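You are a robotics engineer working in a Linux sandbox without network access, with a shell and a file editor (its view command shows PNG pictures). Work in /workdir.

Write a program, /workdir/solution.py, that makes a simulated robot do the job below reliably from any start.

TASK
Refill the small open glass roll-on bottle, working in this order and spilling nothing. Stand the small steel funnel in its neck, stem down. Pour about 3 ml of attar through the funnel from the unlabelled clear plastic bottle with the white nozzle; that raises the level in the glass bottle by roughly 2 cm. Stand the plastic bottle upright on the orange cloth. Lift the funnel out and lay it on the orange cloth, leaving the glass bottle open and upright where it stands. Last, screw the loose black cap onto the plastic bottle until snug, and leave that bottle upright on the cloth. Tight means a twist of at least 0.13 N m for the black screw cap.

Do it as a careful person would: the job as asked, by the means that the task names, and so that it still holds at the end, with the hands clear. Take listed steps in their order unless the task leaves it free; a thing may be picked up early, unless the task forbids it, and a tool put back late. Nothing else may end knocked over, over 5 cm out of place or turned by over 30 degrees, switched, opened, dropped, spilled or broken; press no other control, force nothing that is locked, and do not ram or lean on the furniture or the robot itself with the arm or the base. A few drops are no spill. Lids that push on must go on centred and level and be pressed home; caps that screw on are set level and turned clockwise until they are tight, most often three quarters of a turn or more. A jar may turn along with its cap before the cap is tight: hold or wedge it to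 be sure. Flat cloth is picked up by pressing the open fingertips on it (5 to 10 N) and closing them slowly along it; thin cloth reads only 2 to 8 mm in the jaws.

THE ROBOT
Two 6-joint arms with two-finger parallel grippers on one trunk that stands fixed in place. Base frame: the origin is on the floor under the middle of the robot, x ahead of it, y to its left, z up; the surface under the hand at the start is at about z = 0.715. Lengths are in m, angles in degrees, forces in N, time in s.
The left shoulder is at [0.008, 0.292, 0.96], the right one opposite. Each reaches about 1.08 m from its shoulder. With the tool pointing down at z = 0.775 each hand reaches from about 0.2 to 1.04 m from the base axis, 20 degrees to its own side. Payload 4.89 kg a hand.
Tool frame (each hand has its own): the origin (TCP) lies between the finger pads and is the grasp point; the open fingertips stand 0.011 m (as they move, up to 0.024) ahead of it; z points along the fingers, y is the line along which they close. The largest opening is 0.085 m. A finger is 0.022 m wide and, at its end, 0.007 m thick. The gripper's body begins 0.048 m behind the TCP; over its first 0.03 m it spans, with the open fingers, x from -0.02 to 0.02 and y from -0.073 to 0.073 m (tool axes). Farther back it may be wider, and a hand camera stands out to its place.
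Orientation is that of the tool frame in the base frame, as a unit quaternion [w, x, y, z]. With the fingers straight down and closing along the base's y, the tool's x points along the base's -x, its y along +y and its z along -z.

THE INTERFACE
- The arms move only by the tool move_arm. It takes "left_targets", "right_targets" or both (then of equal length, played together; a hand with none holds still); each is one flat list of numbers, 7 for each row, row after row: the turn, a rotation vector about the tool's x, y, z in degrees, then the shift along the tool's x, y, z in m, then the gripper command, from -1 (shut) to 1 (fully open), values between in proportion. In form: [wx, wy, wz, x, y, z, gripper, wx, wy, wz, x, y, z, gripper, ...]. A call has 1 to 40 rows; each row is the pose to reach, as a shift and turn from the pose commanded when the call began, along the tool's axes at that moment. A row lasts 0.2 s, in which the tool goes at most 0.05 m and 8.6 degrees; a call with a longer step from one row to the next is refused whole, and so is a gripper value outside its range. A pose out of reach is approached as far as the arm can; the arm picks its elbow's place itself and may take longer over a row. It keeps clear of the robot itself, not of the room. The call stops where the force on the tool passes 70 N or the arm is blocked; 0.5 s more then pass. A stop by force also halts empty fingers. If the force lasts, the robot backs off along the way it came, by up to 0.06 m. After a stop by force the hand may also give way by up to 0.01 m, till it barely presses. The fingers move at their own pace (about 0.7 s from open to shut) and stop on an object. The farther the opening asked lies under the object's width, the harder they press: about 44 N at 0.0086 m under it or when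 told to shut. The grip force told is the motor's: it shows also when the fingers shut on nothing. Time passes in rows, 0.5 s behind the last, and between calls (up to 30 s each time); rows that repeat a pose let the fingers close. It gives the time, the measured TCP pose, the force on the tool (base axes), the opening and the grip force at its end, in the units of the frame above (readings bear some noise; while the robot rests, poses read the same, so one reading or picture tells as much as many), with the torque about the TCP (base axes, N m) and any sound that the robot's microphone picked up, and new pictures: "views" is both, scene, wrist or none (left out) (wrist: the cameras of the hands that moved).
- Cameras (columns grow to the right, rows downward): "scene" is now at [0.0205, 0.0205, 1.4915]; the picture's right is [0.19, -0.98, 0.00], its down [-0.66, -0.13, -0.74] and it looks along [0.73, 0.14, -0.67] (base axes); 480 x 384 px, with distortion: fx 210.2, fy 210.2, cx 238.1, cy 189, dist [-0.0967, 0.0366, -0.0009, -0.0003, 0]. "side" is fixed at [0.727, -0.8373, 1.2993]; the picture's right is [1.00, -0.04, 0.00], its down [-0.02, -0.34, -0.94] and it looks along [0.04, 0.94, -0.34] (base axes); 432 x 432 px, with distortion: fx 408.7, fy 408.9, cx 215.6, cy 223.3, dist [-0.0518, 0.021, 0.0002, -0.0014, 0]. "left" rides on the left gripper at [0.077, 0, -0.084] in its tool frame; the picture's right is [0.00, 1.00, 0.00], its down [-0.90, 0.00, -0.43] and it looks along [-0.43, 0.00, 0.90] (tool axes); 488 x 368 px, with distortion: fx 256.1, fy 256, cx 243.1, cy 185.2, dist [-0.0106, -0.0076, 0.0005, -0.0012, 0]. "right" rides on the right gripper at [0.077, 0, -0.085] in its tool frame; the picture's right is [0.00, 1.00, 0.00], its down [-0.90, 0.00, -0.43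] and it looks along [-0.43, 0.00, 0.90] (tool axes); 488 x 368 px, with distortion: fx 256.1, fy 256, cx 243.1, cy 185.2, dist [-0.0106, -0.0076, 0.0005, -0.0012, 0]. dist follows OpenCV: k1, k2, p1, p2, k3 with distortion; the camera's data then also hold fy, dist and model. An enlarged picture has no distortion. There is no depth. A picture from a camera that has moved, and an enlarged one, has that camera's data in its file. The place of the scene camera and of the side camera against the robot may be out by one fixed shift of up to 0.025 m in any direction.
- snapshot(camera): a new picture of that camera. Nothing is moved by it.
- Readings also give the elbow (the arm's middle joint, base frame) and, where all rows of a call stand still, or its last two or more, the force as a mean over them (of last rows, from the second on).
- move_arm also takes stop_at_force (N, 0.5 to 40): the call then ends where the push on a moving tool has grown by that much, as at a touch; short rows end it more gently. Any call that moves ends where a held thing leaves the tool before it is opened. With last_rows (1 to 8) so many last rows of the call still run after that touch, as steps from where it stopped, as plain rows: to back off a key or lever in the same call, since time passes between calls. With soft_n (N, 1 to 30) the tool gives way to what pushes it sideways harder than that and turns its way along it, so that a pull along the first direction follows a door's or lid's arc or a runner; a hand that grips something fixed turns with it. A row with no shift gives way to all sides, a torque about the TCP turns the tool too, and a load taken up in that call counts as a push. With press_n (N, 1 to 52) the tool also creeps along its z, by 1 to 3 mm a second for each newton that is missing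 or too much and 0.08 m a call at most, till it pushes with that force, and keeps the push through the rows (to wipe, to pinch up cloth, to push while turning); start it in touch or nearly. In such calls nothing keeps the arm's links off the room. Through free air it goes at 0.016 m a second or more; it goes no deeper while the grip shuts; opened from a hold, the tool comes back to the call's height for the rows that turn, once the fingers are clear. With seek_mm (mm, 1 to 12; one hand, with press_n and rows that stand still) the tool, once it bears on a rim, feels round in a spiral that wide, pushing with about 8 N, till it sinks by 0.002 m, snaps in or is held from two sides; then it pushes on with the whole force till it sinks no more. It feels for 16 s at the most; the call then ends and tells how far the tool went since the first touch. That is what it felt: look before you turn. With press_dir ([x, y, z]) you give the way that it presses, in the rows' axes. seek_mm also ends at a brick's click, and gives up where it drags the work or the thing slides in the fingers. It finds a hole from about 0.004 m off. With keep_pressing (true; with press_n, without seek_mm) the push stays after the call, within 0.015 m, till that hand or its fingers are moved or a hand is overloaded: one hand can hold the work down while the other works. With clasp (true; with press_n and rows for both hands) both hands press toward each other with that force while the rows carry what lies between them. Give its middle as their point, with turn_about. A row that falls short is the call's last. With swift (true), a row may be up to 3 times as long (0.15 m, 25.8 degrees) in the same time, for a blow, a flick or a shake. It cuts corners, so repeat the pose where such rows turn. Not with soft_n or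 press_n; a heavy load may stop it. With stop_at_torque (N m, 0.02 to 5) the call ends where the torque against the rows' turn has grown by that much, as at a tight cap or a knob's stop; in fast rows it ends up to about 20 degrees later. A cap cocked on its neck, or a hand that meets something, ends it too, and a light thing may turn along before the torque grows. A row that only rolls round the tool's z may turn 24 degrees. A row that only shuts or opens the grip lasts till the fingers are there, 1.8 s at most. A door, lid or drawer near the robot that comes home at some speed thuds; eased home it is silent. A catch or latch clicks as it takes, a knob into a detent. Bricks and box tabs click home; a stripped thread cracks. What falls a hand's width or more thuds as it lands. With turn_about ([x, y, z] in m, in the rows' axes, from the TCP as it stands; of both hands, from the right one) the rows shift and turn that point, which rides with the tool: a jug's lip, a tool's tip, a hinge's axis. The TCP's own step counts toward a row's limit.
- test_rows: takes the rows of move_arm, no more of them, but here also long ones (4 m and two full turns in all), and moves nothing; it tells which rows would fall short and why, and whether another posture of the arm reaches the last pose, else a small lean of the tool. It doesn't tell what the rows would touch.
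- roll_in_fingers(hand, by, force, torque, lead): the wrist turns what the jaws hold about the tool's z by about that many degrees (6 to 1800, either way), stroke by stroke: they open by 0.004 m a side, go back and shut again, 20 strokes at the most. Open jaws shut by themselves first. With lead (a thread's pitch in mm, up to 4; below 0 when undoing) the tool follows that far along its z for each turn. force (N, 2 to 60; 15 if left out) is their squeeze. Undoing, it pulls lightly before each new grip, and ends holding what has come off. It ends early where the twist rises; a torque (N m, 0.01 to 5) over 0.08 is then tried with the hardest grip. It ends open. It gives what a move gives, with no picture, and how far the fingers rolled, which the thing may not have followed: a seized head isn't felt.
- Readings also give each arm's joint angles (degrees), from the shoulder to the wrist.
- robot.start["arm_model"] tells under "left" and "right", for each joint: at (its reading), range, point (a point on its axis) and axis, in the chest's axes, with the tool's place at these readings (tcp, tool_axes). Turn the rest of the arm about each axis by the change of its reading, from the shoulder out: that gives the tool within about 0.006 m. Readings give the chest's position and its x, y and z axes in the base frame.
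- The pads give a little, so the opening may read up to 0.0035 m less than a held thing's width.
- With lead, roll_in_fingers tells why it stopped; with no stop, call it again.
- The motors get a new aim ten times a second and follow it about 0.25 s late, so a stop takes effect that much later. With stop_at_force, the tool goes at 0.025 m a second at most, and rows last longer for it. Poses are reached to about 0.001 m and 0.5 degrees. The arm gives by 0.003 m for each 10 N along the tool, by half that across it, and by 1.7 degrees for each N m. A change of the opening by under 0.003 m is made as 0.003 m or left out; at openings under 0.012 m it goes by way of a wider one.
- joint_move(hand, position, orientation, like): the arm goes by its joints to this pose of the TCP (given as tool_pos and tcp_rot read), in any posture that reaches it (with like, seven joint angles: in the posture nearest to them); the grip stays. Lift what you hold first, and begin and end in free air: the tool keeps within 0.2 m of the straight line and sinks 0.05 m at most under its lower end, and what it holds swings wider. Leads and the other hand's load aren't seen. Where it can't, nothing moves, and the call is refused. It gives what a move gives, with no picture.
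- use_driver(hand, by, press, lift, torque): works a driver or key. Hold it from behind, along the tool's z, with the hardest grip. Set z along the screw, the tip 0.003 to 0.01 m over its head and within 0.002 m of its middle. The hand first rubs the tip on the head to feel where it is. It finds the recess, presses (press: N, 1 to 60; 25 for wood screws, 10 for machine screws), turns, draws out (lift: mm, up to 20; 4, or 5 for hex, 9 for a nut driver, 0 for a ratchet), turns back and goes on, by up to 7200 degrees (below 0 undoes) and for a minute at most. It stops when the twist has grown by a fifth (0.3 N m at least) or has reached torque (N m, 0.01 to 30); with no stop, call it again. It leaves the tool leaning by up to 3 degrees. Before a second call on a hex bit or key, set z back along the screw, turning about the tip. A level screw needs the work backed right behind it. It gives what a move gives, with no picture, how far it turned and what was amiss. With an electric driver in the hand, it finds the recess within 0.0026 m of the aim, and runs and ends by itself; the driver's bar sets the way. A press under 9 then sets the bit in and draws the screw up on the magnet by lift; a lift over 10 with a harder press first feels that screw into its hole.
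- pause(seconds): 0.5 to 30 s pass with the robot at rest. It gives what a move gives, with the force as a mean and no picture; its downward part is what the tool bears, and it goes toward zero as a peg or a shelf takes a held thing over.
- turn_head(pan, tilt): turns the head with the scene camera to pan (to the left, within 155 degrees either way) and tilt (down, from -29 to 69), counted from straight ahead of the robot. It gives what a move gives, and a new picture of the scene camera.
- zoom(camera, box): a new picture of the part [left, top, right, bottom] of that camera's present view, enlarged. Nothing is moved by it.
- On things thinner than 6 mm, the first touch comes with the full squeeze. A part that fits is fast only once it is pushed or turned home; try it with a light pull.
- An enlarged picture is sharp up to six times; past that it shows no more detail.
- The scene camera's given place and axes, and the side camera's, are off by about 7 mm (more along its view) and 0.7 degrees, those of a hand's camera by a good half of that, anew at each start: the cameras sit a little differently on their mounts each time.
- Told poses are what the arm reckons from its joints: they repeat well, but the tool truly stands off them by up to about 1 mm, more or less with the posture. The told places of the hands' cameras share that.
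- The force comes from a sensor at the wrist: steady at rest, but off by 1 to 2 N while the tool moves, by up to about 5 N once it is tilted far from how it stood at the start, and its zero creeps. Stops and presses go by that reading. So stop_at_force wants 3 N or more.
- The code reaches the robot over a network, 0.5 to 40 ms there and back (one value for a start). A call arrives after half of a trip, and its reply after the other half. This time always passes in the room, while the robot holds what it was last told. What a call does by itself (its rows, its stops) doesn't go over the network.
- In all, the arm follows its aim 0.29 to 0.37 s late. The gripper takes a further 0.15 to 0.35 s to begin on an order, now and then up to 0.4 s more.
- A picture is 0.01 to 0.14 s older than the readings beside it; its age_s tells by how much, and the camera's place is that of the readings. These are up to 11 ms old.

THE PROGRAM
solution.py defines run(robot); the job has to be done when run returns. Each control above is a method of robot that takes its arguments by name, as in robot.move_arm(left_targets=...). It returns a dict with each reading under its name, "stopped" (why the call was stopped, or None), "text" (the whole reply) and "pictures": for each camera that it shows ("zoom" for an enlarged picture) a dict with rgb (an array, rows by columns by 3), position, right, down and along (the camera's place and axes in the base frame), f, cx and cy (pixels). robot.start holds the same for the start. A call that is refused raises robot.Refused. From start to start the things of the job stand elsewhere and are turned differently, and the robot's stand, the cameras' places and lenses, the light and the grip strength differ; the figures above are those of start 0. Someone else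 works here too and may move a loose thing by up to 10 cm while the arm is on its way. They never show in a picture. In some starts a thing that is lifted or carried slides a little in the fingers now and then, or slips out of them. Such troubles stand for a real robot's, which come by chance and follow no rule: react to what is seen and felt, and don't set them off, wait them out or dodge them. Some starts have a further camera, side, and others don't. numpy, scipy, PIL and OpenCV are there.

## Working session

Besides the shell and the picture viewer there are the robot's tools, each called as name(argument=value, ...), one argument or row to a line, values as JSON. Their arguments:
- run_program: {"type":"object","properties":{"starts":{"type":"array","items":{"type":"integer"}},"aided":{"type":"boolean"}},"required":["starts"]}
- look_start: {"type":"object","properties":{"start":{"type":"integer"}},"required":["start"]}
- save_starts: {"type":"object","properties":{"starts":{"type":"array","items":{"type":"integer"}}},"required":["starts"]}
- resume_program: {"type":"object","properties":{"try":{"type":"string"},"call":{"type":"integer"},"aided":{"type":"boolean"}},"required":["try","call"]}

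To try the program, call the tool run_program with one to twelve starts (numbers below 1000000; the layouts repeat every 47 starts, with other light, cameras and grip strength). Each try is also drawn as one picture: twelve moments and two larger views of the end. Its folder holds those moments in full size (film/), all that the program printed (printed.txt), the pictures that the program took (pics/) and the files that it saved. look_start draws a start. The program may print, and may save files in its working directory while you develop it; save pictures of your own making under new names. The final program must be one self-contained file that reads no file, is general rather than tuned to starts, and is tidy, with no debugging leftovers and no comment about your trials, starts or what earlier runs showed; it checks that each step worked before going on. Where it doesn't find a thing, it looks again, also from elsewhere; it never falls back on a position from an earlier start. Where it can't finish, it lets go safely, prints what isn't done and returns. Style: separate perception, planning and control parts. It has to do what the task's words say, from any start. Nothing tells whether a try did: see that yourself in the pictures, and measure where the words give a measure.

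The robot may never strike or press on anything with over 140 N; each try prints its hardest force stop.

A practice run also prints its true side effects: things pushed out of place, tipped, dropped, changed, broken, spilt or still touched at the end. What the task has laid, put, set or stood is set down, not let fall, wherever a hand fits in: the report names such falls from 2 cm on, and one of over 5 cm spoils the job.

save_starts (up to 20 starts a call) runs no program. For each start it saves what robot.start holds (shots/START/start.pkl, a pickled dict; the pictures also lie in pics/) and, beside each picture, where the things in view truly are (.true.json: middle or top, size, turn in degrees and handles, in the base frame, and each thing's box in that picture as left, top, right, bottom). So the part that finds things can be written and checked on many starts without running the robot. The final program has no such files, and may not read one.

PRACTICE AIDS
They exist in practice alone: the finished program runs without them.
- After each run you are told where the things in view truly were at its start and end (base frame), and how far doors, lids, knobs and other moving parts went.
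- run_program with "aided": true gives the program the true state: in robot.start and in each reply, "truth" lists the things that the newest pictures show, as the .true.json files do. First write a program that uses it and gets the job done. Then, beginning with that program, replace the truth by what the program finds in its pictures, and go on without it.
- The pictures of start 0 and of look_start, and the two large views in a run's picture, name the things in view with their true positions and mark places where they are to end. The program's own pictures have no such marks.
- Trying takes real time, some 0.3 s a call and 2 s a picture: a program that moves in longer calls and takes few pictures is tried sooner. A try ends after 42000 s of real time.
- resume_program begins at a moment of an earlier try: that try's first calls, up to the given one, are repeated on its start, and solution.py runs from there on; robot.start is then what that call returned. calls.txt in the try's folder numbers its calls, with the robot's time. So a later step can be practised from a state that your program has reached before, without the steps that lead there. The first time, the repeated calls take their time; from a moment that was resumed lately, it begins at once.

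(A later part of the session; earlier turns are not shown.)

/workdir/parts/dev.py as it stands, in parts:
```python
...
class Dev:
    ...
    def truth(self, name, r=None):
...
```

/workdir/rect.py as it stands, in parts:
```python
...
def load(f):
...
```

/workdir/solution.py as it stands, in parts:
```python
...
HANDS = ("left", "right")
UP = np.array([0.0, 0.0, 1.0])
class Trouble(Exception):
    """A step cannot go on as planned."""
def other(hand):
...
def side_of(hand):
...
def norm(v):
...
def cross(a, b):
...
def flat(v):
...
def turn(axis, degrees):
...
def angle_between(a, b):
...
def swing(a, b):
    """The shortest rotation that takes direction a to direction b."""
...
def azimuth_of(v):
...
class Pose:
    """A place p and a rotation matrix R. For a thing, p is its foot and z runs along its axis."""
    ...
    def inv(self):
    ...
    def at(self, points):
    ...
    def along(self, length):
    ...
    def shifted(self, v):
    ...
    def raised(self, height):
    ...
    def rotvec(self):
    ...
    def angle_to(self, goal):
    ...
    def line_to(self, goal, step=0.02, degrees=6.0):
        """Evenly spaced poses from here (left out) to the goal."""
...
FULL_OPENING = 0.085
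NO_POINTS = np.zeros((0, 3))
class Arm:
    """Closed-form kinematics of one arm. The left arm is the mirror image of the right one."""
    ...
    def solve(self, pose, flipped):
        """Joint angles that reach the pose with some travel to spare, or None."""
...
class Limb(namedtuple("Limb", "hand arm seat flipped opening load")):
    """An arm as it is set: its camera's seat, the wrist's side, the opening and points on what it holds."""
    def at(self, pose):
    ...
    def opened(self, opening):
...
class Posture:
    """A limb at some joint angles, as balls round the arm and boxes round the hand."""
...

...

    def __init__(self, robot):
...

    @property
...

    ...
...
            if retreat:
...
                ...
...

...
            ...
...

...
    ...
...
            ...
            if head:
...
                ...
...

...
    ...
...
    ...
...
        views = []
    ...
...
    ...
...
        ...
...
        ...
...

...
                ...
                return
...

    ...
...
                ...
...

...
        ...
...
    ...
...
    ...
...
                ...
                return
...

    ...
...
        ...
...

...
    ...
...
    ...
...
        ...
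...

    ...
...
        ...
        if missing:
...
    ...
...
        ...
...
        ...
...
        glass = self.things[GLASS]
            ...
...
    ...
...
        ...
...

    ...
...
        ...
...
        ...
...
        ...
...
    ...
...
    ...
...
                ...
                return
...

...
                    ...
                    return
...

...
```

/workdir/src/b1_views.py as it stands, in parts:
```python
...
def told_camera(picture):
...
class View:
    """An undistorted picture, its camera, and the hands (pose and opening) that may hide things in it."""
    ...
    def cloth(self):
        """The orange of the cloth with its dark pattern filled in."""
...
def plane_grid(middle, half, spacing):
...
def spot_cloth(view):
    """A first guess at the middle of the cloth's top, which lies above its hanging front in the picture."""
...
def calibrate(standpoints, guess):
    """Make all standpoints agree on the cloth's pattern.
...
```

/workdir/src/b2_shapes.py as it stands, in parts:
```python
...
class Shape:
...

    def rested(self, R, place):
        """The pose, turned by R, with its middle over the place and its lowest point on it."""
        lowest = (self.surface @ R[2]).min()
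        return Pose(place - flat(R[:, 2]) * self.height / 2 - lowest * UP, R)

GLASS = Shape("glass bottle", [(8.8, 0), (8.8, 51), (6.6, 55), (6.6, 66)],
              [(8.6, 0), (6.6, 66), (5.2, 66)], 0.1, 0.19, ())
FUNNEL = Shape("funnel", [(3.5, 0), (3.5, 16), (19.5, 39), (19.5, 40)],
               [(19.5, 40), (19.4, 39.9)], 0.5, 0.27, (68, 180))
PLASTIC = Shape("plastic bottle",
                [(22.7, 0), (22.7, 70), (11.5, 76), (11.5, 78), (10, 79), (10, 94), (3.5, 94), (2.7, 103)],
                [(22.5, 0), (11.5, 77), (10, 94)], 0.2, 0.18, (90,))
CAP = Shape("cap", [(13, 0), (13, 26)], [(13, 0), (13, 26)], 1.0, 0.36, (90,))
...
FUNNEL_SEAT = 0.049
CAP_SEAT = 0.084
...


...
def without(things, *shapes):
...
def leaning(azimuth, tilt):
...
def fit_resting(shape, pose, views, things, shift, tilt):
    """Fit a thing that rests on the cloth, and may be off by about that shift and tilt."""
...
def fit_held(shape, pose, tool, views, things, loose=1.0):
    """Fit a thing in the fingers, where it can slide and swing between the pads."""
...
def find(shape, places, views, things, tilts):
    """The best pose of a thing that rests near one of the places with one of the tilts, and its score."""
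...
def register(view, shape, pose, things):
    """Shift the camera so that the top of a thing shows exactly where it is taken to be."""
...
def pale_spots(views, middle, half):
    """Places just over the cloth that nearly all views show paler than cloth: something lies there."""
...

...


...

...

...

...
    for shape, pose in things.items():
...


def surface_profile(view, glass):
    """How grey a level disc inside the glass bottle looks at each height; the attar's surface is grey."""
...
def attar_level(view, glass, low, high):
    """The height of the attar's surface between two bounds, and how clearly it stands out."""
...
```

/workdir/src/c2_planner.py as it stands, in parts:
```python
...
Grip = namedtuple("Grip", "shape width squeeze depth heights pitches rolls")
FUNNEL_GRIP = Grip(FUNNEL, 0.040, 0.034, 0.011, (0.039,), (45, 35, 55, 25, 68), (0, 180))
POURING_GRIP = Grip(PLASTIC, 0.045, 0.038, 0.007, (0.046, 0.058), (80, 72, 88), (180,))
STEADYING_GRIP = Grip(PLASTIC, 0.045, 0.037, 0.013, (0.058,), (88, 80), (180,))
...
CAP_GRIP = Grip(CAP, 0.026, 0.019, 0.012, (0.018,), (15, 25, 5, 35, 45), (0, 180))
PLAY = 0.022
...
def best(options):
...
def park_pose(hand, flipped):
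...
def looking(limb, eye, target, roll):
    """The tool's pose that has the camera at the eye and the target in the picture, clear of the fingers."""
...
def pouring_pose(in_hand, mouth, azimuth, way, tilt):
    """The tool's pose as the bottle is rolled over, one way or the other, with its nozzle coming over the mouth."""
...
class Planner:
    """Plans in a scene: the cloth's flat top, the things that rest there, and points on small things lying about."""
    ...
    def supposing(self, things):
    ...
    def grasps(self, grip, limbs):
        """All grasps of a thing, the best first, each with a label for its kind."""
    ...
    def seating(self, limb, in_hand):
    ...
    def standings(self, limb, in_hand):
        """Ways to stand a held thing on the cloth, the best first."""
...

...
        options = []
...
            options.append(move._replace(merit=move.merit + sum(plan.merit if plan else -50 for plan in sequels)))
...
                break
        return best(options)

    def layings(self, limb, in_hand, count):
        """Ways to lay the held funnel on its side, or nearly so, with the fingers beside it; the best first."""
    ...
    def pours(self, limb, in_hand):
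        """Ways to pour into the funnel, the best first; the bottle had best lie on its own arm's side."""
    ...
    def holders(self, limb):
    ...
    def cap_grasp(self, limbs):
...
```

```bash
cd /workdir && python - <<'E'
import pickle
d=pickle.load(open('shots/7/start.pkl','rb'))
for k,v in d.items():
    if k=='pictures':
        for c,p in v.items(): print(c,{a:(b if a!='rgb' else b.shape) for a,b in p.items()})
    elif k=='text': print(k,v[:1500])
    else: print(k,str(v)[:300])
E
cat shots/7/pics/000_scene.true.json | head -c 1500; cat sheet.py; cat t1.py
```

```text
stopped None
text time: 0.0
left_tool_pos: [0.4993, 0.255, 1.1756]
left_tcp_rot: [0.0, 0.0, 1.0, 0.0]
left_wrist_force: [0.0, 0.0, 0.0]
left_moment: [0.0, 0.0, 0.0]
left_opening: 0.0853
left_grip_force: 0.0
left_joint angles: [4.0, -5.5, 0.0, 90.4, 85.0, 90.0, 4.0]
left_elbow: [0.019, 0.4163, 1.3829]
right_tool_pos: [0.449, -0.1521, 1.2159]
right_tcp_rot: [0.0, 0.0, 1.0, 0.0]
right_wrist_force: [0.0, 0.0, 0.0]
right_moment: [0.0, 0.0, 0.0]
right_opening: 0.0853
right_grip_force: 0.1
right_joint angles: [18.1, -4.3, 0.0, 83.4, 79.1, 90.0, 18.0]
right_elbow: [0.0271, -0.4232, 1.3841]
chest position: [0.0001, -0.0001, 0.96]
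chest axes: [[1.0, 0.0, 0.0], [0.0, 1.0, 0.0], [0.0, 0.0, 1.0]]
head pan, tilt: [-5.9, 45.6]
time 0.0
left_tool_pos [0.4993, 0.255, 1.1756]
left_tcp_rot [0.0, 0.0, 1.0, 0.0]
left_wrist_force [0.0, 0.0, 0.0]
left_moment [0.0, 0.0, 0.0]
left_opening 0.0853
left_grip_force 0.0
left_joint angles [4.0, -5.5, 0.0, 90.4, 85.0, 90.0, 4.0]
left_elbow [0.019, 0.4163, 1.3829]
right_tool_pos [0.449, -0.1521, 1.2159]
right_tcp_rot [0.0, 0.0, 1.0, 0.0]
right_wrist_force [0.0, 0.0, 0.0]
right_moment [0.0, 0.0, 0.0]
right_opening 0.0853
right_grip_force 0.1
right_joint angles [18.1, -4.3, 0.0, 83.4, 79.1, 90.0, 18.0]
right_elbow [0.0271, -0.4232, 1.3841]
chest position [0.0001, -0.0001, 0.96]
chest axes [[1.0, 0.0, 0.0], [0.0, 1.0, 0.0], [0.0, 0.0, 1.0]]
head pan, tilt [-5.9, 45.6]
scene {'position': array([ 0.0175, -0.0108,  1.4845]), 'right': array([-0.1036, -0.9946,  0.    ]), 'down': array([-0.7106,  0.074 , -0.6997]), 'along': array([ 0.6959, -0.0725, -0.7145]), 'f': 201.5, 'cx': 238.1, 'cy': 189.0, 'fy': 201.5, 'dist': array([-0.0967,  0.0366, -0.0009, -0.0003,  0.    ]), 'model': 'radial', 'age_s': 0.044, 'rgb': (384, 480, 3)}
right {'position': array([ 0.3732, -0.1518,  1.2998]), 'right': array([7.e-04, 1.e+00, 8.e-04]), 'down': array([ 0.9028, -0.001 ,  0.4302]), 'along': array([ 4.302e-01,  4.000e-04, -9.028e-01]), 'f': 256.1, 'cx': 243.1, 'cy': 185.2, 'fy': 256.0, 'dist': array([-0.0106, -0.0076,  0.0005, -0.0012,  0.    ]), 'model': 'radial', 'age_s': 0.03, 'rgb': (368, 488, 3)}
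left {'position': array([0.4227, 0.254 , 1.2605]), 'right': array([1.3e-03, 1.0e+00, 7.0e-04]), 'down': array([ 0.9026, -0.0015,  0.4305]), 'along': array([ 4.305e-01,  1.000e-04, -9.026e-01]), 'f': 256.1, 'cx': 243.1, 'cy': 185.2, 'fy': 256.0, 'dist': array([-0.0106, -0.0076,  0.0005, -0.0012,  0.    ]), 'model': 'radial', 'age_s': 0.021, 'rgb': (368, 488, 3)}
side {'position': array([ 1.1691, -0.5251,  1.3441]), 'right': array([0.7393, 0.6733, 0.    ]), 'down': array([ 0.336 , -0.3689, -0.8666]), 'along': array([-0.5835,  0.6407, -0.499 ]), 'f': 436.2, 'cx': 215.6, 'cy': 223.3, 'fy': 436.4, 'dist': array([-0.0518,  0.021 ,  0.0002, -0.0014,  0.    ]), 'model': 'radial', 'age_s': 0.042, 'rgb': (432, 432, 3)}
arm_model {'left': {'at': [4.0, -5.52, 0.0, 90.45, 84.96, 90.01, 4.0], 'range': [[-170.0, 170.0], [-95.0, 112.0], [0.0, 0.0], [2.0, 164.0], [-66.0, 273.0], [-170.0, 170.0], [-175.0, 175.0]], 'point': [[0.06, 0.42, 0.0], [0.0504, 0.2823, 0.0], [0.0504, 0.2823, 0.0], [0.0187, 0.4159, 0.423], [0.4082, 0.3886, 0.
{"time_s": 0.0, "things": [{"name": "small steel funnel", "centre": [0.927, -0.054, 0.865], "size": [0.041, 0.039, 0.04], "yaw": -47.0, "tilt": 0, "foot_top_z": [0.845, 0.885], "box": [227, 138, 234, 147]}, {"name": "roll-on bottle", "centre": [0.805, 0.044, 0.878], "size": [0.018, 0.018, 0.066], "yaw": -84.0, "tilt": 0, "foot_top_z": [0.845, 0.911], "box": [209, 151, 215, 163]}, {"name": "cloth-covered stand", "centre": [0.871, 0.013, 0.78], "size": [0.522, 0.316, 0.13], "yaw": -90.0, "tilt": 0, "foot_top_z": [0.715, 0.845], "box": [175, 138, 267, 194]}, {"name": "plain plastic bottle", "centre": [0.911, 0.144, 0.891], "size": [0.046, 0.046, 0.092], "yaw": -1.0, "tilt": 0, "foot_top_z": [0.845, 0.937], "box": [188, 136, 198, 153]}, {"name": "orange cloth", "top":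 [0.875, 0.005, 0.845], "size": [0.32, 0.2], "yaw": -90.0}]}import sys,cv2,glob,numpy as np,os
def sheet(files,cols=4,W=470,out='v/m.png'):
    ims=[]
    for f in files:
        a=cv2.imread(f); H=int(W*0.755); s=min(W/a.shape[1],H/a.shape[0]); a=cv2.resize(a,(int(a.shape[1]*s),int(a.shape[0]*s)),interpolation=cv2.INTER_AREA if s<1 else cv2.INTER_CUBIC)
        o=np.zeros((H,W,3),np.uint8); o[:a.shape[0],:a.shape[1]]=a
        cv2.putText(o,os.path.basename(f)[:-4],(3,14),0,0.5,(0,255,255),1); ims.append(o)
    while len(ims)%cols: ims.append(np.zeros_like(ims[0]))
    cv2.imwrite(out,np.vstack([np.hstack(ims[i:i+cols]) for i in range(0,len(ims),cols)]))
if __name__=='__main__':
    sheet(sys.argv[3:],int(sys.argv[1]),int(sys.argv[2]))
exec(open('off.py').read())
out={}
for s in ALL:
    S,st=survey(s); t=time.time()
    print(s,end=' ')
    fix,P=calibrate(st,S['C']+[-0.02,0,-0.03]); z=P[0,2]; C=np.array(S['truth']['orange cloth']['top'])
    print('z %.4f'%z,*[f'{np.round(fix[k].p*1000,1)}{np.round(np.degrees(fix[k].rotvec()),2)}' for k in HANDS],((P.min(0)-C)[:2]*1000).round(),((P.max(0)-C)[:2]*1000).round(),'%.1fs'%(time.time()-t))
    out[s]=({k:(v.p,v.R) for k,v in fix.items()},P,[(g[0].camera.p,g[0].camera.R) for g in st])
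pickle.dump(out,open('cal.pkl','wb'))
```

```bash
cd /workdir && cat > src/d_control.py <<'E'


# ======================================================================================
# Control
# ======================================================================================

class Rig:
    """The robot's calls in terms of poses, and its latest readings."""

    def __init__(self, robot):
        self.robot, self.reading, self.lenses = robot, dict(robot.start), robot.start["pictures"]
        self.arms = {hand: Arm(robot.start, hand) for hand in HANDS}
        self.seats = {hand: self.pose(hand).inv() * told_camera(self.lenses[hand]) for hand in HANDS}
        self.fixes = {camera: Pose(np.zeros(3)) for camera in self.lenses}
        self.asked = {hand: FULL_OPENING for hand in HANDS}

    def call(self, control, **arguments):
        try:
            reply = getattr(self.robot, control)(**arguments)
        except self.robot.Refused as refusal:
            raise Trouble(f"{control} was refused: {refusal}") from refusal
        self.reading.update(reply)
        return reply

    def pose(self, hand):
        w, *xyz = self.reading[hand + "_tcp_rot"]
        return Pose(self.reading[hand + "_tool_pos"], Rotation.from_quat([*xyz, w]).as_matrix())

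    def joints(self, hand):
        return np.delete(self.reading[hand + "_joint angles"], 2)

    def opening(self, hand):
        return self.reading[hand + "_opening"]

    def force(self, hand):
        return np.array(self.reading[hand + "_wrist_force"])

    def twist(self, hand, axis):
        """The torque on a hand about the z axis of a pose."""
        return (self.reading[hand + "_moment"] + cross(self.pose(hand).p - axis.p, self.force(hand))) @ axis.z

    def seat(self, hand):
        return self.seats[hand] * self.fixes[hand]

    def wait(self, seconds):
        self.call("pause", seconds=seconds)

    def play(self, hand, steps, **options):
        """Play poses that are counted from the tool's present aim. Gives the reason if the call was stopped."""
        grip = 2 * self.asked[hand] / FULL_OPENING - 1
        rows = [float(v) for step in steps for v in (*np.degrees(step.rotvec()), *step.p, grip)]
        return self.call("move_arm", **{hand + "_targets": rows}, **options)["stopped"]

    def grip(self, hand, opening):
        if opening != self.asked[hand]:
            self.asked[hand] = opening
            self.play(hand, [Pose(np.zeros(3))] * 4)

    def follow(self, hand, poses):
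        """Move through the poses in free air, and make sure that the hand got there."""
        while poses:
            here = self.pose(hand)
            part = list(itertools.takewhile(lambda pose: here.angle_to(pose) < 150, poses[:39]))
            poses = poses[len(part):]
            stopped = self.play(hand, [here.inv() * pose for pose in part + part[-1:]])
            if stopped:
                raise Trouble(f"the {hand} hand was stopped: {stopped}")
            if norm(self.pose(hand).p - part[-1].p) > 0.01 or self.pose(hand).angle_to(part[-1]) > 3:
                raise Trouble(f"the {hand} hand fell short of its aim")

    def glide(self, hand, goal, step=0.012):
        """Move in a straight line, and take out what error is left at the end."""
        self.follow(hand, self.pose(hand).line_to(goal, step, 4.0))
        if norm(self.pose(hand).p - goal.p) > 0.0004:
            self.follow(hand, [goal])

    def feel(self, hand, shift, force):
        """Move slowly until something is touched. Gives whether it was."""
        way = Pose(shift @ self.pose(hand).R)
        return bool(self.play(hand, Pose(np.zeros(3)).line_to(way, 0.0008), stop_at_force=force))

    def flip(self, hand, pose, flipped):
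        """Go by the joints to a pose, with the wrist on the given side."""
        *xyz, w = Rotation.from_matrix(pose.R).as_quat().tolist()
        like = np.insert(self.arms[hand].solve(pose, flipped), 2, 0.0).tolist()
        self.call("joint_move", hand=hand, position=pose.p.tolist(), orientation=[w, *xyz], like=like)
        if (self.joints(hand)[4] < 0) != flipped:
            raise Trouble(f"the {hand} wrist did not turn over")

    def enlarged(self, camera, corner, size):
        box = [int(round(v)) for v in (*corner, *(corner + size))]
        picture = self.call("zoom", camera=camera, box=box)["pictures"]["zoom"]
        hands = [(self.pose(hand), round(self.opening(hand), 3)) for hand in HANDS]
        return View(picture, camera, self.fixes[camera], hands)

    def overview(self):
        return self.enlarged("scene", np.zeros(2), np.array(self.lenses["scene"]["rgb"].shape[1::-1]))

    def views(self, hand, points, least_zoom=1.0):
        """Pictures from a hand's camera, enlarged as far as they can be while they cover the points."""
        lens = self.lenses[hand]
        size = np.array(lens["rgb"].shape[1::-1])
        local = (self.pose(hand) * self.seat(hand)).local(points)
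        pixels = np.clip(lens["f"] * local[:, :2] / np.maximum(local[:, 2:], 0.02) + (lens["cx"], lens["cy"]), 0, size)
        low, span = pixels.min(0), np.ptp(pixels, axis=0)
        tile = size * np.clip((span / size).max(), 1 / 6, 1 / least_zoom)
        counts = np.maximum(np.ceil(span / tile - 0.2), 1).astype(int)
        middles = [low + span * (np.array(index) + 0.5) / counts for index in np.ndindex(*counts)]
        return [self.enlarged(hand, np.clip(middle - tile / 2, 0, size - tile), tile) for middle in middles]
E
python - <<'E'
import re
p='/workdir/src/b1_views.py'; s=open(p).read()
s=re.sub(r"    if DEBUG: print.*\n","",s); open(p,'w').write(s)
p='/workdir/src/c2_planner.py'; s=open(p).read()
a=s.index("    def bottle_place("); b=s.index("    def layings(")
s=s[:a]+'''    def placing(self, moves, shape, in_hand, plans):
        """Of the ways to put a held thing down, the one that leaves the best chances to the plans that follow."""
        options = []
        for move in moves[:10]:
            after = self.supposing({**self.things, shape: move.pose * in_hand})
            sequels = [plan(after) for plan in plans]
            options.append(move._replace(merit=move.merit + sum(plan.merit if plan else -50 for plan in sequels)))
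            if best(options).merit > 22 + 10 * len(plans) - 2 * len(options):
                break
        return best(options)

'''+s[b:]
s=s.replace("CAP_GRIP = Grip(CAP, 0.026, 0.018,","SHIFTING_GRIP = Grip(PLASTIC, 0.045, 0.038, 0.007, (0.058,), (45, 35, 20), (0, 180))\nCAP_GRIP = Grip(CAP, 0.026, 0.019,")
open(p,'w').write(s)
E
cat > src/e_bench.py <<'E'


# ======================================================================================
# Skills: looking, travelling, taking and putting
# ======================================================================================

Hold = namedtuple("Hold", "grip in_hand")
# Standpoints of the left camera for a look over the cloth: the eye and its aim from the cloth's middle, and the roll.
STANDPOINTS = (((-0.17, 0.19, 0.26), (0, 0.09, 0), 0), ((-0.27, 0.02, 0.24), (0, -0.1, 0), 0),
               ((-0.18, 0.1, 0.3), (0, 0, 0), -80))
CORNERS = np.array(list(itertools.product((-1, 1), repeat=3)))
LIFT = 0.025


def surroundings(shape, pose, margin=0.008):
    return (pose.at(shape.surface[::4])[:, None] + margin * CORNERS).reshape(-1, 3)


class Bench:
    """Keeps track of the things on the cloth and in the hands, and moves the hands among them."""

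    def __init__(self, robot):
        self.rig, self.planner, self.holds = Rig(robot), None, {}

    @property
    def things(self):
        return self.planner.things

    def note(self, shape, pose):
        self.planner = self.planner.supposing({**self.things, shape: pose})

    def holder_of(self, shape):
        return next((hand for hand, hold in self.holds.items() if hold.grip.shape is shape), None)

    def held(self, hand):
        return self.rig.pose(hand) * self.holds[hand].in_hand

    def everything(self):
        return {**self.things, **{hold.grip.shape: self.held(hand) for hand, hold in self.holds.items()}}

    def limb(self, hand):
        rig, hold = self.rig, self.holds.get(hand)
        load = hold.in_hand.at(hold.grip.shape.surface) if hold else NO_POINTS
        return Limb(hand, rig.arms[hand], rig.seat(hand), rig.joints(hand)[4] < 0, round(rig.opening(hand), 3), load)

    def limbs(self):
        return [self.limb(hand).opened(FULL_OPENING) for hand in HANDS]

    def posture(self, hand):
        return Posture(self.limb(hand), self.rig.joints(hand))

    # Travelling

    def go(self, hand, goal):
        """Take a hand to the goal by a clear route, if need be by way of its parking place."""
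        for retreat in (False, True):
            if retreat:
                self.park(hand)
            route = self.planner.route(self.posture(hand), goal, [self.posture(other(hand))])
            if route:
                return self.rig.follow(hand, route)
        raise Trouble(f"the {hand} hand has no clear route")

    def park(self, hand, flipped=None):
        start = self.posture(hand)
        goal = park_pose(hand, start.limb.flipped)
        if norm(goal.p - start.pose.p) > 0.02:
            route = self.planner.route(start, goal, [self.posture(other(hand))])
            if not route:
                raise Trouble(f"the {hand} hand has no clear way out")
            self.rig.follow(hand, route)
        if flipped not in (None, start.limb.flipped):
            self.rig.flip(hand, park_pose(hand, flipped), flipped)

    def bring(self, limb, goal):
        """Take a hand to the goal with its wrist on the planned side."""
        if limb.flipped != self.limb(limb.hand).flipped:
            self.park(limb.hand, limb.flipped)
        self.go(limb.hand, goal)

    # Looking

    def find_cloth(self):
        for head in (None, (0, 35), (35, 35), (-35, 35)):
            if head:
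                self.rig.call("turn_head", pan=head[0], tilt=head[1])
            guess = spot_cloth(self.rig.overview())
            if guess is not None:
                return guess
        raise Trouble("the orange cloth was not found")

    def scan(self, hand):
        """Pictures of all the cloth from several standpoints of one hand."""
        middle, mirror = self.planner.middle, np.array([1, side_of(hand), 1])
        if other(hand) not in self.holds:
            self.park(other(hand))
        self.park(hand, False)
        self.rig.grip(hand, FULL_OPENING)
        space = middle + (CORNERS + UP) * (*self.planner.half, 0.04)
        standpoints = []
        for eye, aim, roll in STANDPOINTS:
            pose = looking(self.limb(hand), middle + mirror * eye, middle + mirror * aim, side_of(hand) * roll)
            route = self.planner.route(self.posture(hand), pose, [self.posture(other(hand))])
            if route:
                self.rig.follow(hand, route)
                standpoints.append(self.rig.views(hand, space, 2.0))
        return standpoints

    def survey(self):
        """Find the cloth, the cameras' true seats and all the things."""
        self.planner = Planner(self.find_cloth(), (0.16, 0.23), {}, NO_POINTS)
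        standpoints = [views for hand in HANDS for views in self.scan(hand)]
        fixes, top = calibrate(standpoints, self.planner.middle)
        self.rig.fixes.update(fixes)
        low, high = top.min(0), top.max(0)
        self.planner = Planner((low + high) / 2, (high - low)[:2] / 2, {}, NO_POINTS)
        self.take_stock(sum(standpoints, []))

    def look_round(self):
        """Find all the things anew; a second hand looks too if one is missed."""
        views = []
        for hand in sorted(set(HANDS) - set(self.holds), key=lambda hand: (self.limb(hand).flipped, hand)):
            views += sum(self.scan(hand), [])
            if not self.take_stock(views):
                return

    def take_stock(self, views):
        """Update the scene from pictures of all the cloth. Gives the things that were not found."""
        planner = self.planner
        carried = {hold.grip.shape: self.held(hand) for hand, hold in self.holds.items()}
        things, litter = find_all(views, planner.middle, planner.half, planner.things, carried)
        self.planner = Planner(planner.middle, planner.half, things, litter)
        return [shape for shape in SHAPES if shape not in things and shape not in carried]

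    def watch(self, hand, shape, shift=0.003, tilt=1.0):
        """Look closely at a resting thing, and make sure that it is still there."""
        views = self.rig.views(hand, surroundings(shape, self.things[shape], 0.008 + shift))
        pose, score = fit_resting(shape, self.things[shape], views, self.everything(), shift, tilt)
        if score < 0.8 * shape.sure:
            raise Trouble(f"the {shape.name} is not where it was")
        self.note(shape, pose)

    def check_hold(self, hand):
        grip = self.holds[hand].grip
        if abs(self.rig.opening(hand) - grip.width) > 0.004:
            raise Trouble(f"the {grip.shape.name} is not in the fingers")

    def sight_held(self, hand, views):
        """See how the held thing sits in the fingers now."""
        self.check_hold(hand)
        grip, tool = self.holds[hand].grip, self.rig.pose(hand)
        for loose in (1.0, 3.0):
            pose, score = fit_held(grip.shape, self.held(hand), tool, views, self.everything(), loose)
            if score >= 0.8 * grip.shape.sure:
                self.holds[hand] = Hold(grip, tool.inv() * pose)
                return
        raise Trouble(f"the {grip.shape.name} is not seen in the fingers")

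    def inspect(self, hand):
        self.sight_held(hand, self.rig.views(hand, surroundings(self.holds[hand].grip.shape, self.held(hand))))

    def post(self, hand, points, rivals, hiders, elevations, apart_from=None):
        """Send a free hand to where its camera sees the points."""
        limb = self.limb(hand).opened(FULL_OPENING)
        for flipped in (limb.flipped, not limb.flipped):
            lookout = self.planner.lookout(limb._replace(flipped=flipped), points, rivals, hiders, elevations, apart_from)
            if lookout and lookout.merit > -30:
                self.rig.grip(hand, FULL_OPENING)
                return self.bring(lookout.limb, lookout.pose)
        raise Trouble(f"the {hand} hand finds no place to watch from")

    def sight_pair(self, hand, base):
        """See with both cameras how the held thing lies against a resting one."""
        shape = self.holds[hand].grip.shape
        points = np.vstack([surroundings(shape, self.held(hand), 0.005), surroundings(base, self.things[base], 0.005)])
        views = [view for eye in HANDS for view in self.rig.views(eye, points)]
        pose, score = fit_resting(base, self.things[base], views, self.everything(), 0.002, 0.5)
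        if score < 0.8 * base.sure:
            raise Trouble(f"the {base.name} is not where it was")
        self.note(base, pose)
        for view in views:
            register(view, base, pose, self.everything())
        self.sight_held(hand, views)

    def aligned(self, hand, target):
        """The tool's pose that has the held thing at the target, turned no more than need be."""
        held = self.held(hand)
        return self.rig.pose(hand).turned(swing(held.z, target.z), held.p).shifted(target.p - held.p)

    def line_up(self, hand, base, height):
        """Bring the held thing onto the axis of a resting one, at a height over its foot."""
        for _ in range(6):
            self.sight_pair(hand, base)
            held, target = self.held(hand), self.things[base] * Pose(height * UP)
            error = target.local(held.p)
            self.rig.glide(hand, self.aligned(hand, target), 0.005)
            if norm(flat(error)) < 0.0006 and abs(error[2]) < 0.002 and angle_between(held.z, target.z) < 2.5:
                return
        raise Trouble(f"the {self.holds[hand].grip.shape.name} could not be lined up")

    # Taking and putting

    def grasp(self, grip, move):
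        """Come up to a thing, keeping it in sight, and close the fingers on it."""
        hand, shape, planned = move.limb.hand, grip.shape, self.things[grip.shape]
        height = planned.local(move.pose.along(grip.depth))[2]
        self.rig.grip(hand, move.limb.opening)
        self.bring(move.limb, move.away)
        for left in (0.5, 0.0, 0.0):
            self.watch(hand, shape)
            seen = self.things[shape]
            goal = move.pose.turned(swing(planned.z, seen.z), planned.along(height))
            goal = goal.shifted(seen.along(height) - planned.along(height) + left * (move.away.p - move.pose.p))
            self.rig.glide(hand, goal)
        self.rig.grip(hand, grip.squeeze)
        if abs(self.rig.opening(hand) - grip.width) > 0.004:
            raise Trouble(f"the fingers missed the {shape.name}")

    def take(self, grip, move):
        """Grasp a thing and lift it. Gives the hand."""
        hand, shape = move.limb.hand, grip.shape
        self.park(other(hand))
        self.grasp(grip, move)
        tool, pose = self.rig.pose(hand), self.things[shape]
        self.holds[hand] = Hold(grip, tool.inv() * pose)
        self.planner = self.planner.supposing(without(self.things, shape))
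        self.rig.glide(hand, tool.shifted(LIFT * (pose.z if pose.tilt < 10 else UP)), 0.005)
        self.inspect(hand)
        return hand

    def let_go(self, hand, grip, away):
        """Open the fingers and draw them back by the given shift."""
        self.rig.grip(hand, grip.width + PLAY)
        if hand in self.holds:
            self.note(grip.shape, self.held(hand))
            del self.holds[hand]
        self.rig.glide(hand, self.rig.pose(hand).shifted(away))

    def put(self, move):
        """Set the held thing down on the cloth by feel, and see that it stays."""
        hand = move.limb.hand
        grip, target = self.holds[hand].grip, move.pose * self.holds[hand].in_hand
        self.park(other(hand))
        self.go(hand, move.pose.raised(LIFT))
        self.inspect(hand)
        self.rig.glide(hand, self.aligned(hand, target.raised(0.006)), 0.005)
        if not any(self.rig.feel(hand, -depth * UP, 3.0) for depth in (0.012, 0.005)):
            raise Trouble(f"the {grip.shape.name} did not touch down")
        self.check_hold(hand)
        self.let_go(hand, grip, move.away.p - move.pose.p)
        if grip.shape is FUNNEL:
            held = self.things[FUNNEL]
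            resting = leaning(azimuth_of(held.z), FUNNEL.rests[0])
            self.note(FUNNEL, FUNNEL.rested(resting, flat(held.along(FUNNEL.height / 2)) + self.planner.middle[2] * UP))
        self.watch(hand, grip.shape, 0.004, 2.0)
E
cat > src/f_job.py <<'E'


# ======================================================================================
# The job
# ======================================================================================

RISE = 0.0188
STILL_TO_COME = 0.002
TIGHT = 0.22
THREAD_PITCH = 0.0024
PATIENCE = 8


class Job(Bench):
    """The steps, and the choice of the next one from what is known of the scene."""

    def __init__(self, robot):
        super().__init__(robot)
        self.first_level = self.level = None
        self.poured = self.tight = False

    def next_step(self):
        if self.planner is None or not self.things:
            return self.survey
        missing = [shape.name for shape in SHAPES if shape not in self.everything()]
        if missing:
            raise Trouble(f"not found: {', '.join(missing)}")
        if not self.poured:
            return self.pour if mounted(self.things, FUNNEL) else self.seat_funnel
        if self.holder_of(PLASTIC):
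            return self.stand_bottle
        if self.holder_of(FUNNEL) or mounted(self.things, FUNNEL):
            return self.lay_funnel
        return None if self.tight else self.screw_cap

    def fetch(self, grip, plan):
        """Have a thing in a hand, taken as the plan says. Gives the hand."""
        hand = self.holder_of(grip.shape)
        if hand:
            return hand
        move = plan(self.planner)
        if not move:
            raise Trouble(f"the {grip.shape.name} cannot be reached")
        return self.take(grip, move)

    def seat_funnel(self):
        hand = self.fetch(FUNNEL_GRIP, lambda planner: planner.grasp(FUNNEL_GRIP, self.limbs(), Planner.seating))
        move = self.planner.seating(self.limb(hand).opened(FUNNEL_GRIP.width + PLAY), self.holds[hand].in_hand)
        if not move:
            raise Trouble("the funnel cannot be brought to the glass bottle")
        glass = self.things[GLASS]
        self.go(hand, move.pose.shifted(0.03 * glass.z))
        neck = (glass.along(GLASS.height) + 0.007 * CORNERS)
        sight = azimuth_of(glass.p - (move.pose * self.rig.seat(hand)).p)
        self.post(other(hand), neck, [self.limb(hand).at(move.pose), self.posture(hand)],
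                  without(self.everything(), GLASS), (15, 22, 30), sight)
        self.line_up(hand, GLASS, GLASS.height + 0.004)
        if self.rig.feel(hand, (FUNNEL_SEAT + 0.0015 - GLASS.height - 0.004) * self.things[GLASS].z, 3.0):
            if self.things[GLASS].local(self.held(hand).p)[2] > FUNNEL_SEAT + 0.006:
                raise Trouble("the funnel's stem met the glass bottle's rim")
        self.let_go(hand, FUNNEL_GRIP, move.away.p - move.pose.p)
        self.note(FUNNEL, self.things[GLASS] * Pose(FUNNEL_SEAT * UP))
        self.watch(other(hand), FUNNEL, 0.001, 3.0)
        self.watch(other(hand), GLASS, 0.001)

    def read_level(self, hand, low, high):
        glass = self.things[GLASS]
        view, = self.rig.views(hand, glass.along(0.022) + CORNERS * (0.014, 0.014, 0.028))
        level, clearness = attar_level(view, glass, low, high)
        return level

    def pour(self):
        hand = self.fetch(POURING_GRIP, lambda planner: planner.grasp(
            POURING_GRIP, self.limbs(), lambda after, limb, in_hand: best(after.pours(limb, in_hand))))
        watcher, pour = other(hand), best(self.planner.pours(self.limb(hand), self.holds[hand].in_hand))
        if not pour:
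            raise Trouble("the plastic bottle cannot be tipped over the funnel")

        def tip(first, last):
            mouth = self.things[FUNNEL].along(FUNNEL.height)
            tilts = np.linspace(first, last, 2 + int(abs(last - first) / 5))[1:]
            self.rig.follow(hand, [pouring_pose(self.holds[hand].in_hand, mouth, pour.azimuth, pour.way, tilt)
                                   for tilt in tilts])

        self.go(hand, pour.postures[0].pose)
        inside = self.things[GLASS].at(GLASS.surface[GLASS.surface[:, 2] < 0.04])
        self.post(watcher, inside, pour.postures, without(self.things, GLASS), (22, 30, 15))
        self.watch(watcher, GLASS)
        tip(0, 60)
        self.sight_pair(hand, FUNNEL)
        if self.first_level is None:
            self.first_level = self.level = self.read_level(watcher, 0.003, 0.025)
        tip(60, 90)
        tilt, levels = 90, [self.level] * 3
        while self.level < self.first_level + RISE - STILL_TO_COME and tilt < 135:
            step = 2 if self.level - levels[-3] < 0.001 else 0
            tip(tilt, tilt + step)
            tilt += step
            self.level = self.read_level(watcher, self.level - 0.001, self.level + 0.004)
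            levels.append(self.level)
        tip(tilt, 85)
        self.rig.wait(4)
        self.level = self.read_level(watcher, self.level - 0.001, self.level + 0.006)
        self.poured = True
        tip(85, 0)

    def stand_bottle(self):
        hand, limbs = self.holder_of(PLASTIC), self.limbs()
        in_hand = self.holds[hand].in_hand
        moves = self.planner.standings(self.limb(hand).opened(POURING_GRIP.width + PLAY), in_hand)
        move = self.planner.placing(moves, PLASTIC, in_hand, [
            lambda after: after.supposing(without(after.things, FUNNEL)).cap_grasp(limbs),
            lambda after: best(grasp for _, grasp in after.grasps(FUNNEL_GRIP, limbs))])
        if not move:
            raise Trouble("there is no place to stand the plastic bottle")
        self.put(move)

    def lay_funnel(self):
        hand = self.fetch(FUNNEL_GRIP, lambda planner: planner.grasp(
            FUNNEL_GRIP, self.limbs(), lambda after, limb, in_hand: best(after.layings(limb, in_hand, 4))))
        in_hand, limbs = self.holds[hand].in_hand, self.limbs()
        moves = self.planner.layings(self.limb(hand).opened(FUNNEL_GRIP.width + PLAY), in_hand, 12)
        move = self.planner.placing(moves, FUNNEL, in_hand, [lambda after: after.cap_grasp(limbs)])
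        if not move:
            raise Trouble("there is no place to lay the funnel")
        self.put(move)

    def screw_cap(self):
        hand = self.fetch(CAP_GRIP, lambda planner: planner.cap_grasp(self.limbs()))
        holder = other(hand)
        capping = self.planner.capping(self.limb(hand).opened(CAP_GRIP.width + PLAY), self.holds[hand].in_hand,
                                       self.planner.holders(self.limb(holder)))
        if not capping:
            raise Trouble("the hands have no room to screw the cap on")
        self.go(hand, capping.swing[0].shifted(0.033 * self.things[PLASTIC].z))
        self.grasp(STEADYING_GRIP, capping.holder)
        self.line_up(hand, PLASTIC, PLASTIC.height + 0.005)
        self.rig.glide(hand, self.aligned(hand, self.things[PLASTIC] * Pose(0.097 * UP)), 0.004)
        self.line_up(hand, PLASTIC, 0.097)
        span = 15 * (len(capping.swing) - 1)
        self.start_thread(hand, span)
        self.tighten(hand, span)
        self.let_go(hand, CAP_GRIP, 0.04 * UP)
        self.park(hand)
        self.let_go(holder, STEADYING_GRIP, capping.holder.away.p - capping.holder.pose.p)

    def screwed(self, hand, degrees, pitch=THREAD_PITCH):
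        """The tool's step as the held cap turns clockwise along its thread."""
        in_hand = self.holds[hand].in_hand
        return in_hand * Pose(-pitch * degrees / 360 * UP, turn(UP, -degrees)) * in_hand.inv()

    def start_thread(self, hand, span):
        """Press the cap onto the neck and turn it until it has sunk into the thread."""
        down = (-self.holds[hand].in_hand.z).tolist()
        self.rig.feel(hand, -0.015 * self.things[PLASTIC].z, 5.0)
        for way in (1, -1, 1, -1, 1):
            steps = [self.screwed(hand, way * angle, 0.0) for angle in np.arange(5, span + 1, 5)]
            self.rig.play(hand, steps + steps[-1:], press_n=10, press_dir=down)
            if way > 0 and self.things[PLASTIC].local(self.held(hand).p)[2] < CAP_SEAT + 0.003:
                return
        raise Trouble("the cap did not take the thread")

    def tighten(self, hand, span):
        """Turn the cap stroke by stroke until the hand that holds the bottle feels it tight."""
        holder, bottle = other(hand), self.things[PLASTIC]
        for _ in range(900 // span):
            self.rig.grip(hand, CAP_GRIP.width + PLAY)
            tool = self.rig.pose(hand)
            self.rig.follow(hand, [tool * self.screwed(hand, -angle, 0.0) for angle in np.arange(5, span + 1, 5)])
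            self.rig.grip(hand, CAP_GRIP.squeeze)
            self.check_hold(hand)
            rest, turned, twist = self.rig.twist(holder, bottle), 0, 0.0
            while turned < span:
                angle = 5 if twist < 0.08 else 2
                self.rig.play(hand, [self.screwed(hand, angle)] * 3)
                turned += angle
                twist = rest - self.rig.twist(holder, bottle)
                if twist > TIGHT:
                    self.tight = True
                    return
        raise Trouble("the cap does not get tight")

    def run(self):
        while step := self.next_step():
            step()
        for hand in HANDS:
            self.park(hand)


def run(robot):
    Job(robot).run()
E
python - <<'E'
p='/workdir/src/b2_shapes.py'; s=open(p).read()
s=s.replace('''0.36, (90,))
''','''0.36, (90,))
SHAPES = (CAP, PLASTIC, GLASS, FUNNEL)
FUNNEL_SEAT = 0.049
CAP_SEAT = 0.084
# What can sit on what, and how high over its foot.
MOUNTS = {FUNNEL: (GLASS, FUNNEL_SEAT), CAP: (PLASTIC, CAP_SEAT)}
''')
s=s.replace('''.any(1)


    def rested''','''.any(1)

    def rested''')
s=s.replace('''def surface_profile(''','''def mounted(things, shape):
    base, seat = MOUNTS[shape]
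    return shape in things and base in things and norm(things[shape].p - things[base].along(seat)) < 0.015


def find_all(views, middle, half, known, carried):
    """The things that rest on the cloth or on each other, and points on whatever else lies there."""
    found = dict(carried)
    cells = plane_grid(middle + (0.01, 0.01, 0), half, 0.046).reshape(-1, 3)

    def settle(shape, pose, score):
        if score >= shape.sure:
            found[shape] = pose

    def wanted():
        return [shape for shape in SHAPES if shape not in found]

    for shape in wanted():
        if shape in known:
            settle(shape, *fit_resting(shape, known[shape], views, found, 0.003, 2.0))
    for shape in wanted():
        settle(shape, *find(shape, cells, views, found, (0,)))
    for shape in wanted():
        base, seat = MOUNTS.get(shape, (None, 0.0))
        if base in found:
            settle(shape, *fit_resting(shape, found[base] * Pose(seat * UP), views, found, 0.002, 3.0))
    for shape in wanted():
        settle(shape, *find(shape, cells, views, found, shape.rests))
    things = {shape: fit_resting(shape, pose, views, found, 0.001, 1.0)[0]
              for shape, pose in without(found, *carried).items()}
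    litter = pale_spots(views, middle, np.array(half) - 0.015)
    for shape, pose in things.items():
        litter = litter[cdist(litter[:, :2], pose.at(shape.surface)[:, :2]).min(1) > 0.012]
    return things, np.vstack([litter, litter + 0.008 * UP])


def surface_profile(''')
open(p,'w').write(s)
p='/workdir/src/c2_planner.py'; s=open(p).read()
s=s.replace("FUNNEL_SEAT = 0.049\nCAP_SEAT = 0.084\n","")
open(p,'w').write(s)
E
cat > parts/devwrap.py <<'E'


# ---------------------------------------------------------------- development only
import pickle, time, traceback, sys
TRUE_NAMES = {GLASS: 'roll-on bottle', FUNNEL: 'small steel funnel', PLASTIC: 'plain plastic bottle', CAP: 'black screw cap'}
LOG = []
class Recorder:
    def __init__(self, robot):
        self.robot, self.start, self.Refused, self.calls, self.truth, self.time = robot, robot.start, robot.Refused, [], {}, 0
        self.eat(robot.start)
    def eat(self, r):
        self.time = r.get('time', self.time)
        for t in r.get('truth', []):
            if 'centre' in t and t['name'] in TRUE_NAMES.values() and t['centre'][2] > 0.82 and 0.7 < t['centre'][0] < 1.15 and abs(t['centre'][1]) < 0.3: self.truth[t['name']] = (len(self.calls), t)
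    def __getattr__(self, name):
        def call(**kw):
            try: r = getattr(self.robot, name)(**kw)
            except self.robot.Refused as e:
                self.calls.append((name, kw, str(e))); raise
            self.calls.append((name, kw, {k: ({c: {a: b for a, b in p.items() if a != 'rgb'} for c, p in v.items()} if k == 'pictures' else v) for k, v in r.items()}))
            self.eat(r)
            extra = [l for l in r.get('text', '').split('\n') if 'sound' in l or 'heard' in l]
            if extra: log('SOUND', extra)
            if r.get('stopped'): log('stopped', r['stopped'][:70])
            return r
        return call
def log(*a):
    LOG.append('%d %.0fs ' % (len(REC.calls), REC.time) + ' '.join(str(x) for x in a))
def mm(v): return '(' + ','.join('%.1f' % (1000 * x) for x in v) + ')'
def err(shape, pose):
    n, t = REC.truth.get(TRUE_NAMES[shape], (0, None))
    if t is None or n < len(REC.calls) - 30: return mm(pose.p) + ' t%.1f' % pose.tilt
    return 'err' + mm(pose.along(0.046 if shape is PLASTIC else shape.height / 2) - t['centre']) + ' t%.1f/%s' % (pose.tilt, t['tilt']) + ('' if n >= len(REC.calls) - 1 else ' old')
def desc(m):
    z = m.pose.z; return '%s%s az%d p%d r%d m%.0f' % (m.limb.hand[0], 'F' if m.limb.flipped else '', azimuth_of(z), angle_between(z, -UP), 180 * (m.pose.R[2, 0] > 0), m.merit)
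def hook(owner, name, after=None, before=None):
    f = owner[name] if isinstance(owner, dict) else getattr(owner, name)
    @functools.wraps(f)
    def g(*a, **k):
        if before: before(*a, **k)
        r = f(*a, **k)
        if after: after(r, *a, **k)
        return r
    if isinstance(owner, dict): owner[name] = g
    else: setattr(owner, name, g)
G = globals(); QUIET = [0]
def quiet(d): QUIET[0] += d
hook(G, 'find', before=lambda *a: quiet(1), after=lambda r, s, *a: (quiet(-1), log(' find', s.name, a[-1], '%.2f' % r[1], r[0] and err(s, r[0]))))
hook(G, 'fit_resting', after=lambda r, s, p, v, *a: QUIET[0] or log(' rest', s.name, ''.join(x.name[0] for x in v[:3]), '%.2f' % r[1], err(s, r[0])))
hook(G, 'fit_held', after=lambda r, s, p, t, v, *a: log(' held', s.name, ''.join(x.name[0] for x in v), '%.2f' % r[1], err(s, r[0]), 'chg', mm(t.R.T @ (r[0].p - p.p)), '%.1f' % angle_between(p.z, r[0].z)))
hook(G, 'attar_level', after=lambda r, *a: log(' level %.1f %.3f' % (1000 * r[0], r[1])))
hook(G, 'calibrate', after=lambda r, *a: log('cal', mm(r[1].min(0)), mm(r[1].max(0)), len(r[1]), *[mm(f.p) + str(np.degrees(f.rotvec()).round(2)) for f in r[0].values()]))
hook(G, 'find_all', after=lambda r, *a: log('litter', len(r[1]) // 2, len(r[1]) and mm(r[1].min(0)) + mm(r[1].max(0))))
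hook(Bench, 'grasp', before=lambda b, g, m: log('grasp', g.shape.name, desc(m)), after=lambda r, b, g, m: log(' closed', b.rig.opening(m.limb.hand), b.rig.reading[m.limb.hand + '_grip_force'], b.rig.force(m.limb.hand)))
hook(Bench, 'put', before=lambda b, m: log('put', desc(m), mm(m.pose.p)))
hook(Planner, 'lookout', after=lambda r, *a: log('lookout', r and desc(r)))
hook(Rig, 'feel', after=lambda r, g, h, *a: log(' feel', r, mm(g.pose(h).p), g.force(h)))
hook(Rig, 'twist', after=lambda r, g, h, a: log('  twist %.3f own %.3f' % (r, (g.reading[other(h) + '_moment'] + cross(g.pose(other(h)).p - a.p, g.force(other(h)))) @ a.z), g.force(h), 'z%.1f' % (1000 * g.pose(other(h)).p[2])))
hook(Job, 'next_step', after=lambda r, j: log('STEP', r and r.__name__, 'cpu %.0f' % time.process_time()))
_init = Trouble.__init__
Trouble.__init__ = lambda self, *a: (log('TROUBLE', *a), _init(self, *a))[1]
real_run = run
def run(robot):
    global REC
    REC = Recorder(robot)
    try: real_run(REC)
    except Exception: log(traceback.format_exc()[-900:]); print(LOG[-1])
    print(len(REC.calls), 'calls', sum(c[0] == 'zoom' for c in REC.calls), 'pics', '%.0fs' % REC.time, 'cpu %.0f' % time.process_time(), *[l[:90] for l in LOG if 'TROUBLE' in l], sep=' | ')
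    if not getattr(robot, 'replay', False):
        open('log.txt', 'w').write('\n'.join(LOG) + '\n')
        pickle.dump((robot.start, REC.calls), open('rec.pkl', 'wb'))
E
cat > build.sh <<'E'
#!/bin/bash
# ./build.sh = dev build (with logging wrapper); ./build.sh final = the real thing
cd /workdir; cat src/*.py > solution.py; [ "$1" = final ] || cat parts/devwrap.py >> solution.py
python -c "import solution" && wc -l solution.py
E
chmod +x build.sh; ./build.sh
```

```text
1667 solution.py
```

run_program(
  starts=[7],
  aided=true,
)

```text
start 7: the program ran to its end; ended at 105 s after 67 calls; force stops 0; side effects: funnel is still touched; picture: runs/017_start7/film.png
truly, at the start (base frame, m): small steel funnel middle [0.927, -0.054, 0.865], turned -47.0 degrees; roll-on bottle middle [0.805, 0.044, 0.878], turned -84.0 degrees; cloth-covered stand middle [0.871, 0.013, 0.78], turned -90.0 degrees; plain plastic bottle middle [0.911, 0.144, 0.891], turned -1.0 degrees; orange cloth top [0.875, 0.005, 0.845], turned -90.0 degrees
truly, at the end (base frame, m): small steel funnel middle [0.804, 0.042, 0.935], turned -42.0 degrees; roll-on bottle middle [0.805, 0.044, 0.878], turned -84.0 degrees; cloth-covered stand middle [0.871, 0.013, 0.78], turned -90.0 degrees; plain plastic bottle middle [0.911, 0.144, 0.891], turned -1.0 degrees; orange cloth top [0.875, 0.005, 0.845], turned -90.0 degrees; white nozzle middle [0.911, 0.144, 0.937], turned -1.0 degrees; black screw cap middle [0.843, 0.057, 0.858], turned -90.0 degrees; roller plug middle [0.895, -0.001, 0.851], turned 136.0 degrees; syringe plunger middle [0.634, 0.154, 0.724], slid to -0.0 (shut 0.0, open 0.058); syringe middle [0.635, 0.172, 0.724], turned -96.0 degrees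; black screw cap middle [0.77, 0.38, 0.808], turned -87.0 degrees; felt pen middle [0.564, 0.161, 0.719], turned 8.0 degrees; attar stock bottle middle [0.77, 0.38, 0.761], turned -87.0 degrees; tester card middle [0.57, -0.14, 0.715], turned -86.0 degrees; black screw cap middle [0.8, 0.47, 0.808], turned -88.0 degrees; roller plug middle [0.596, 0.299, 0.725], turned 14.0 degrees
truly, parts that move: atomiser button slides from 0 (shut) to 6 (open) mm: -0 at the start, -0 to -0 on the way, -0 at the end; syringe plunger slides from 0 (shut) to 58 (open) mm: -0 at the start, -0 to -0 on the way, -0 at the end; oil pump slides from 0 (shut) to 13 (open) mm: -0 at the start, -0 to -0 on the way, -0 at the end
67 105s Traceback (most recent call last):
  File "solution.py", line 1662, in run
    try: real_run(REC)
         ~~~~~~~~^^^^^
  File "solution.py", line 1596, in run
    Job(robot).run()
    ~~~~~~~~~~~~~~^^
  File "solution.py", line 1590, in run
    step()
    ~~~~^^
  File "solution.py", line 1462, in seat_funnel
    self.line_up(hand, GLASS, GLASS.height + 0.004)
    ~~~~~~~~~~~~^^^^^^^^^^^^^^^^^^^^^^^^^^^^^^^^^^^
  File "solution.py", line 1349, in line_up
    raise Trouble(f"the {self.holds[hand].grip.shape.name} could not be lined up")
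<run_path>.Trouble: the funnel could not be lined up

67 | calls | 37 | pics | 105s | cpu 24 | 67 105s TROUBLE the funnel could not be lined up
```

```bash
cd /workdir; cat runs/017_start7/log.txt | cut -c1-170; ls runs/017_start7/pics | grep png | tail -18 | tr '\n' ' '
```

```text
035_zoom.png 036_zoom.png 041_zoom.png 043_zoom.png 046_zoom.png 053_zoom.png 057_zoom.png 058_zoom.png 060_zoom.png 061_zoom.png 064_zoom.png 065_zoom.png 069_zoom.png 070_zoom.png 073_zoom.png 074_zoom.png 076_zoom.png 077_zoom.png cat: runs/017_start7/log.txt: No such file or directory
```

```bash
cd /workdir && ls runs/017_start7; tail -5 runs/017_start7/calls.txt; tail -3 runs/017_start7/printed.txt; ls -la runs/017_start7/rec.pkl; find / -name log.txt -newer build.sh 2>/dev/null | head
```

```text
calls.txt
film
film.png
pics
printed.txt
solution.py
63 102.2 s move_arm
64 102.2 s zoom
65 102.3 s zoom
66 103.6 s move_arm
67 104.7 s move_arm
<run_path>.Trouble: the funnel could not be lined up

67 | calls | 37 | pics | 105s | cpu 24 | 67 105s TROUBLE the funnel could not be lined upls: cannot access 'runs/017_start7/rec.pkl': No such file or directory
```

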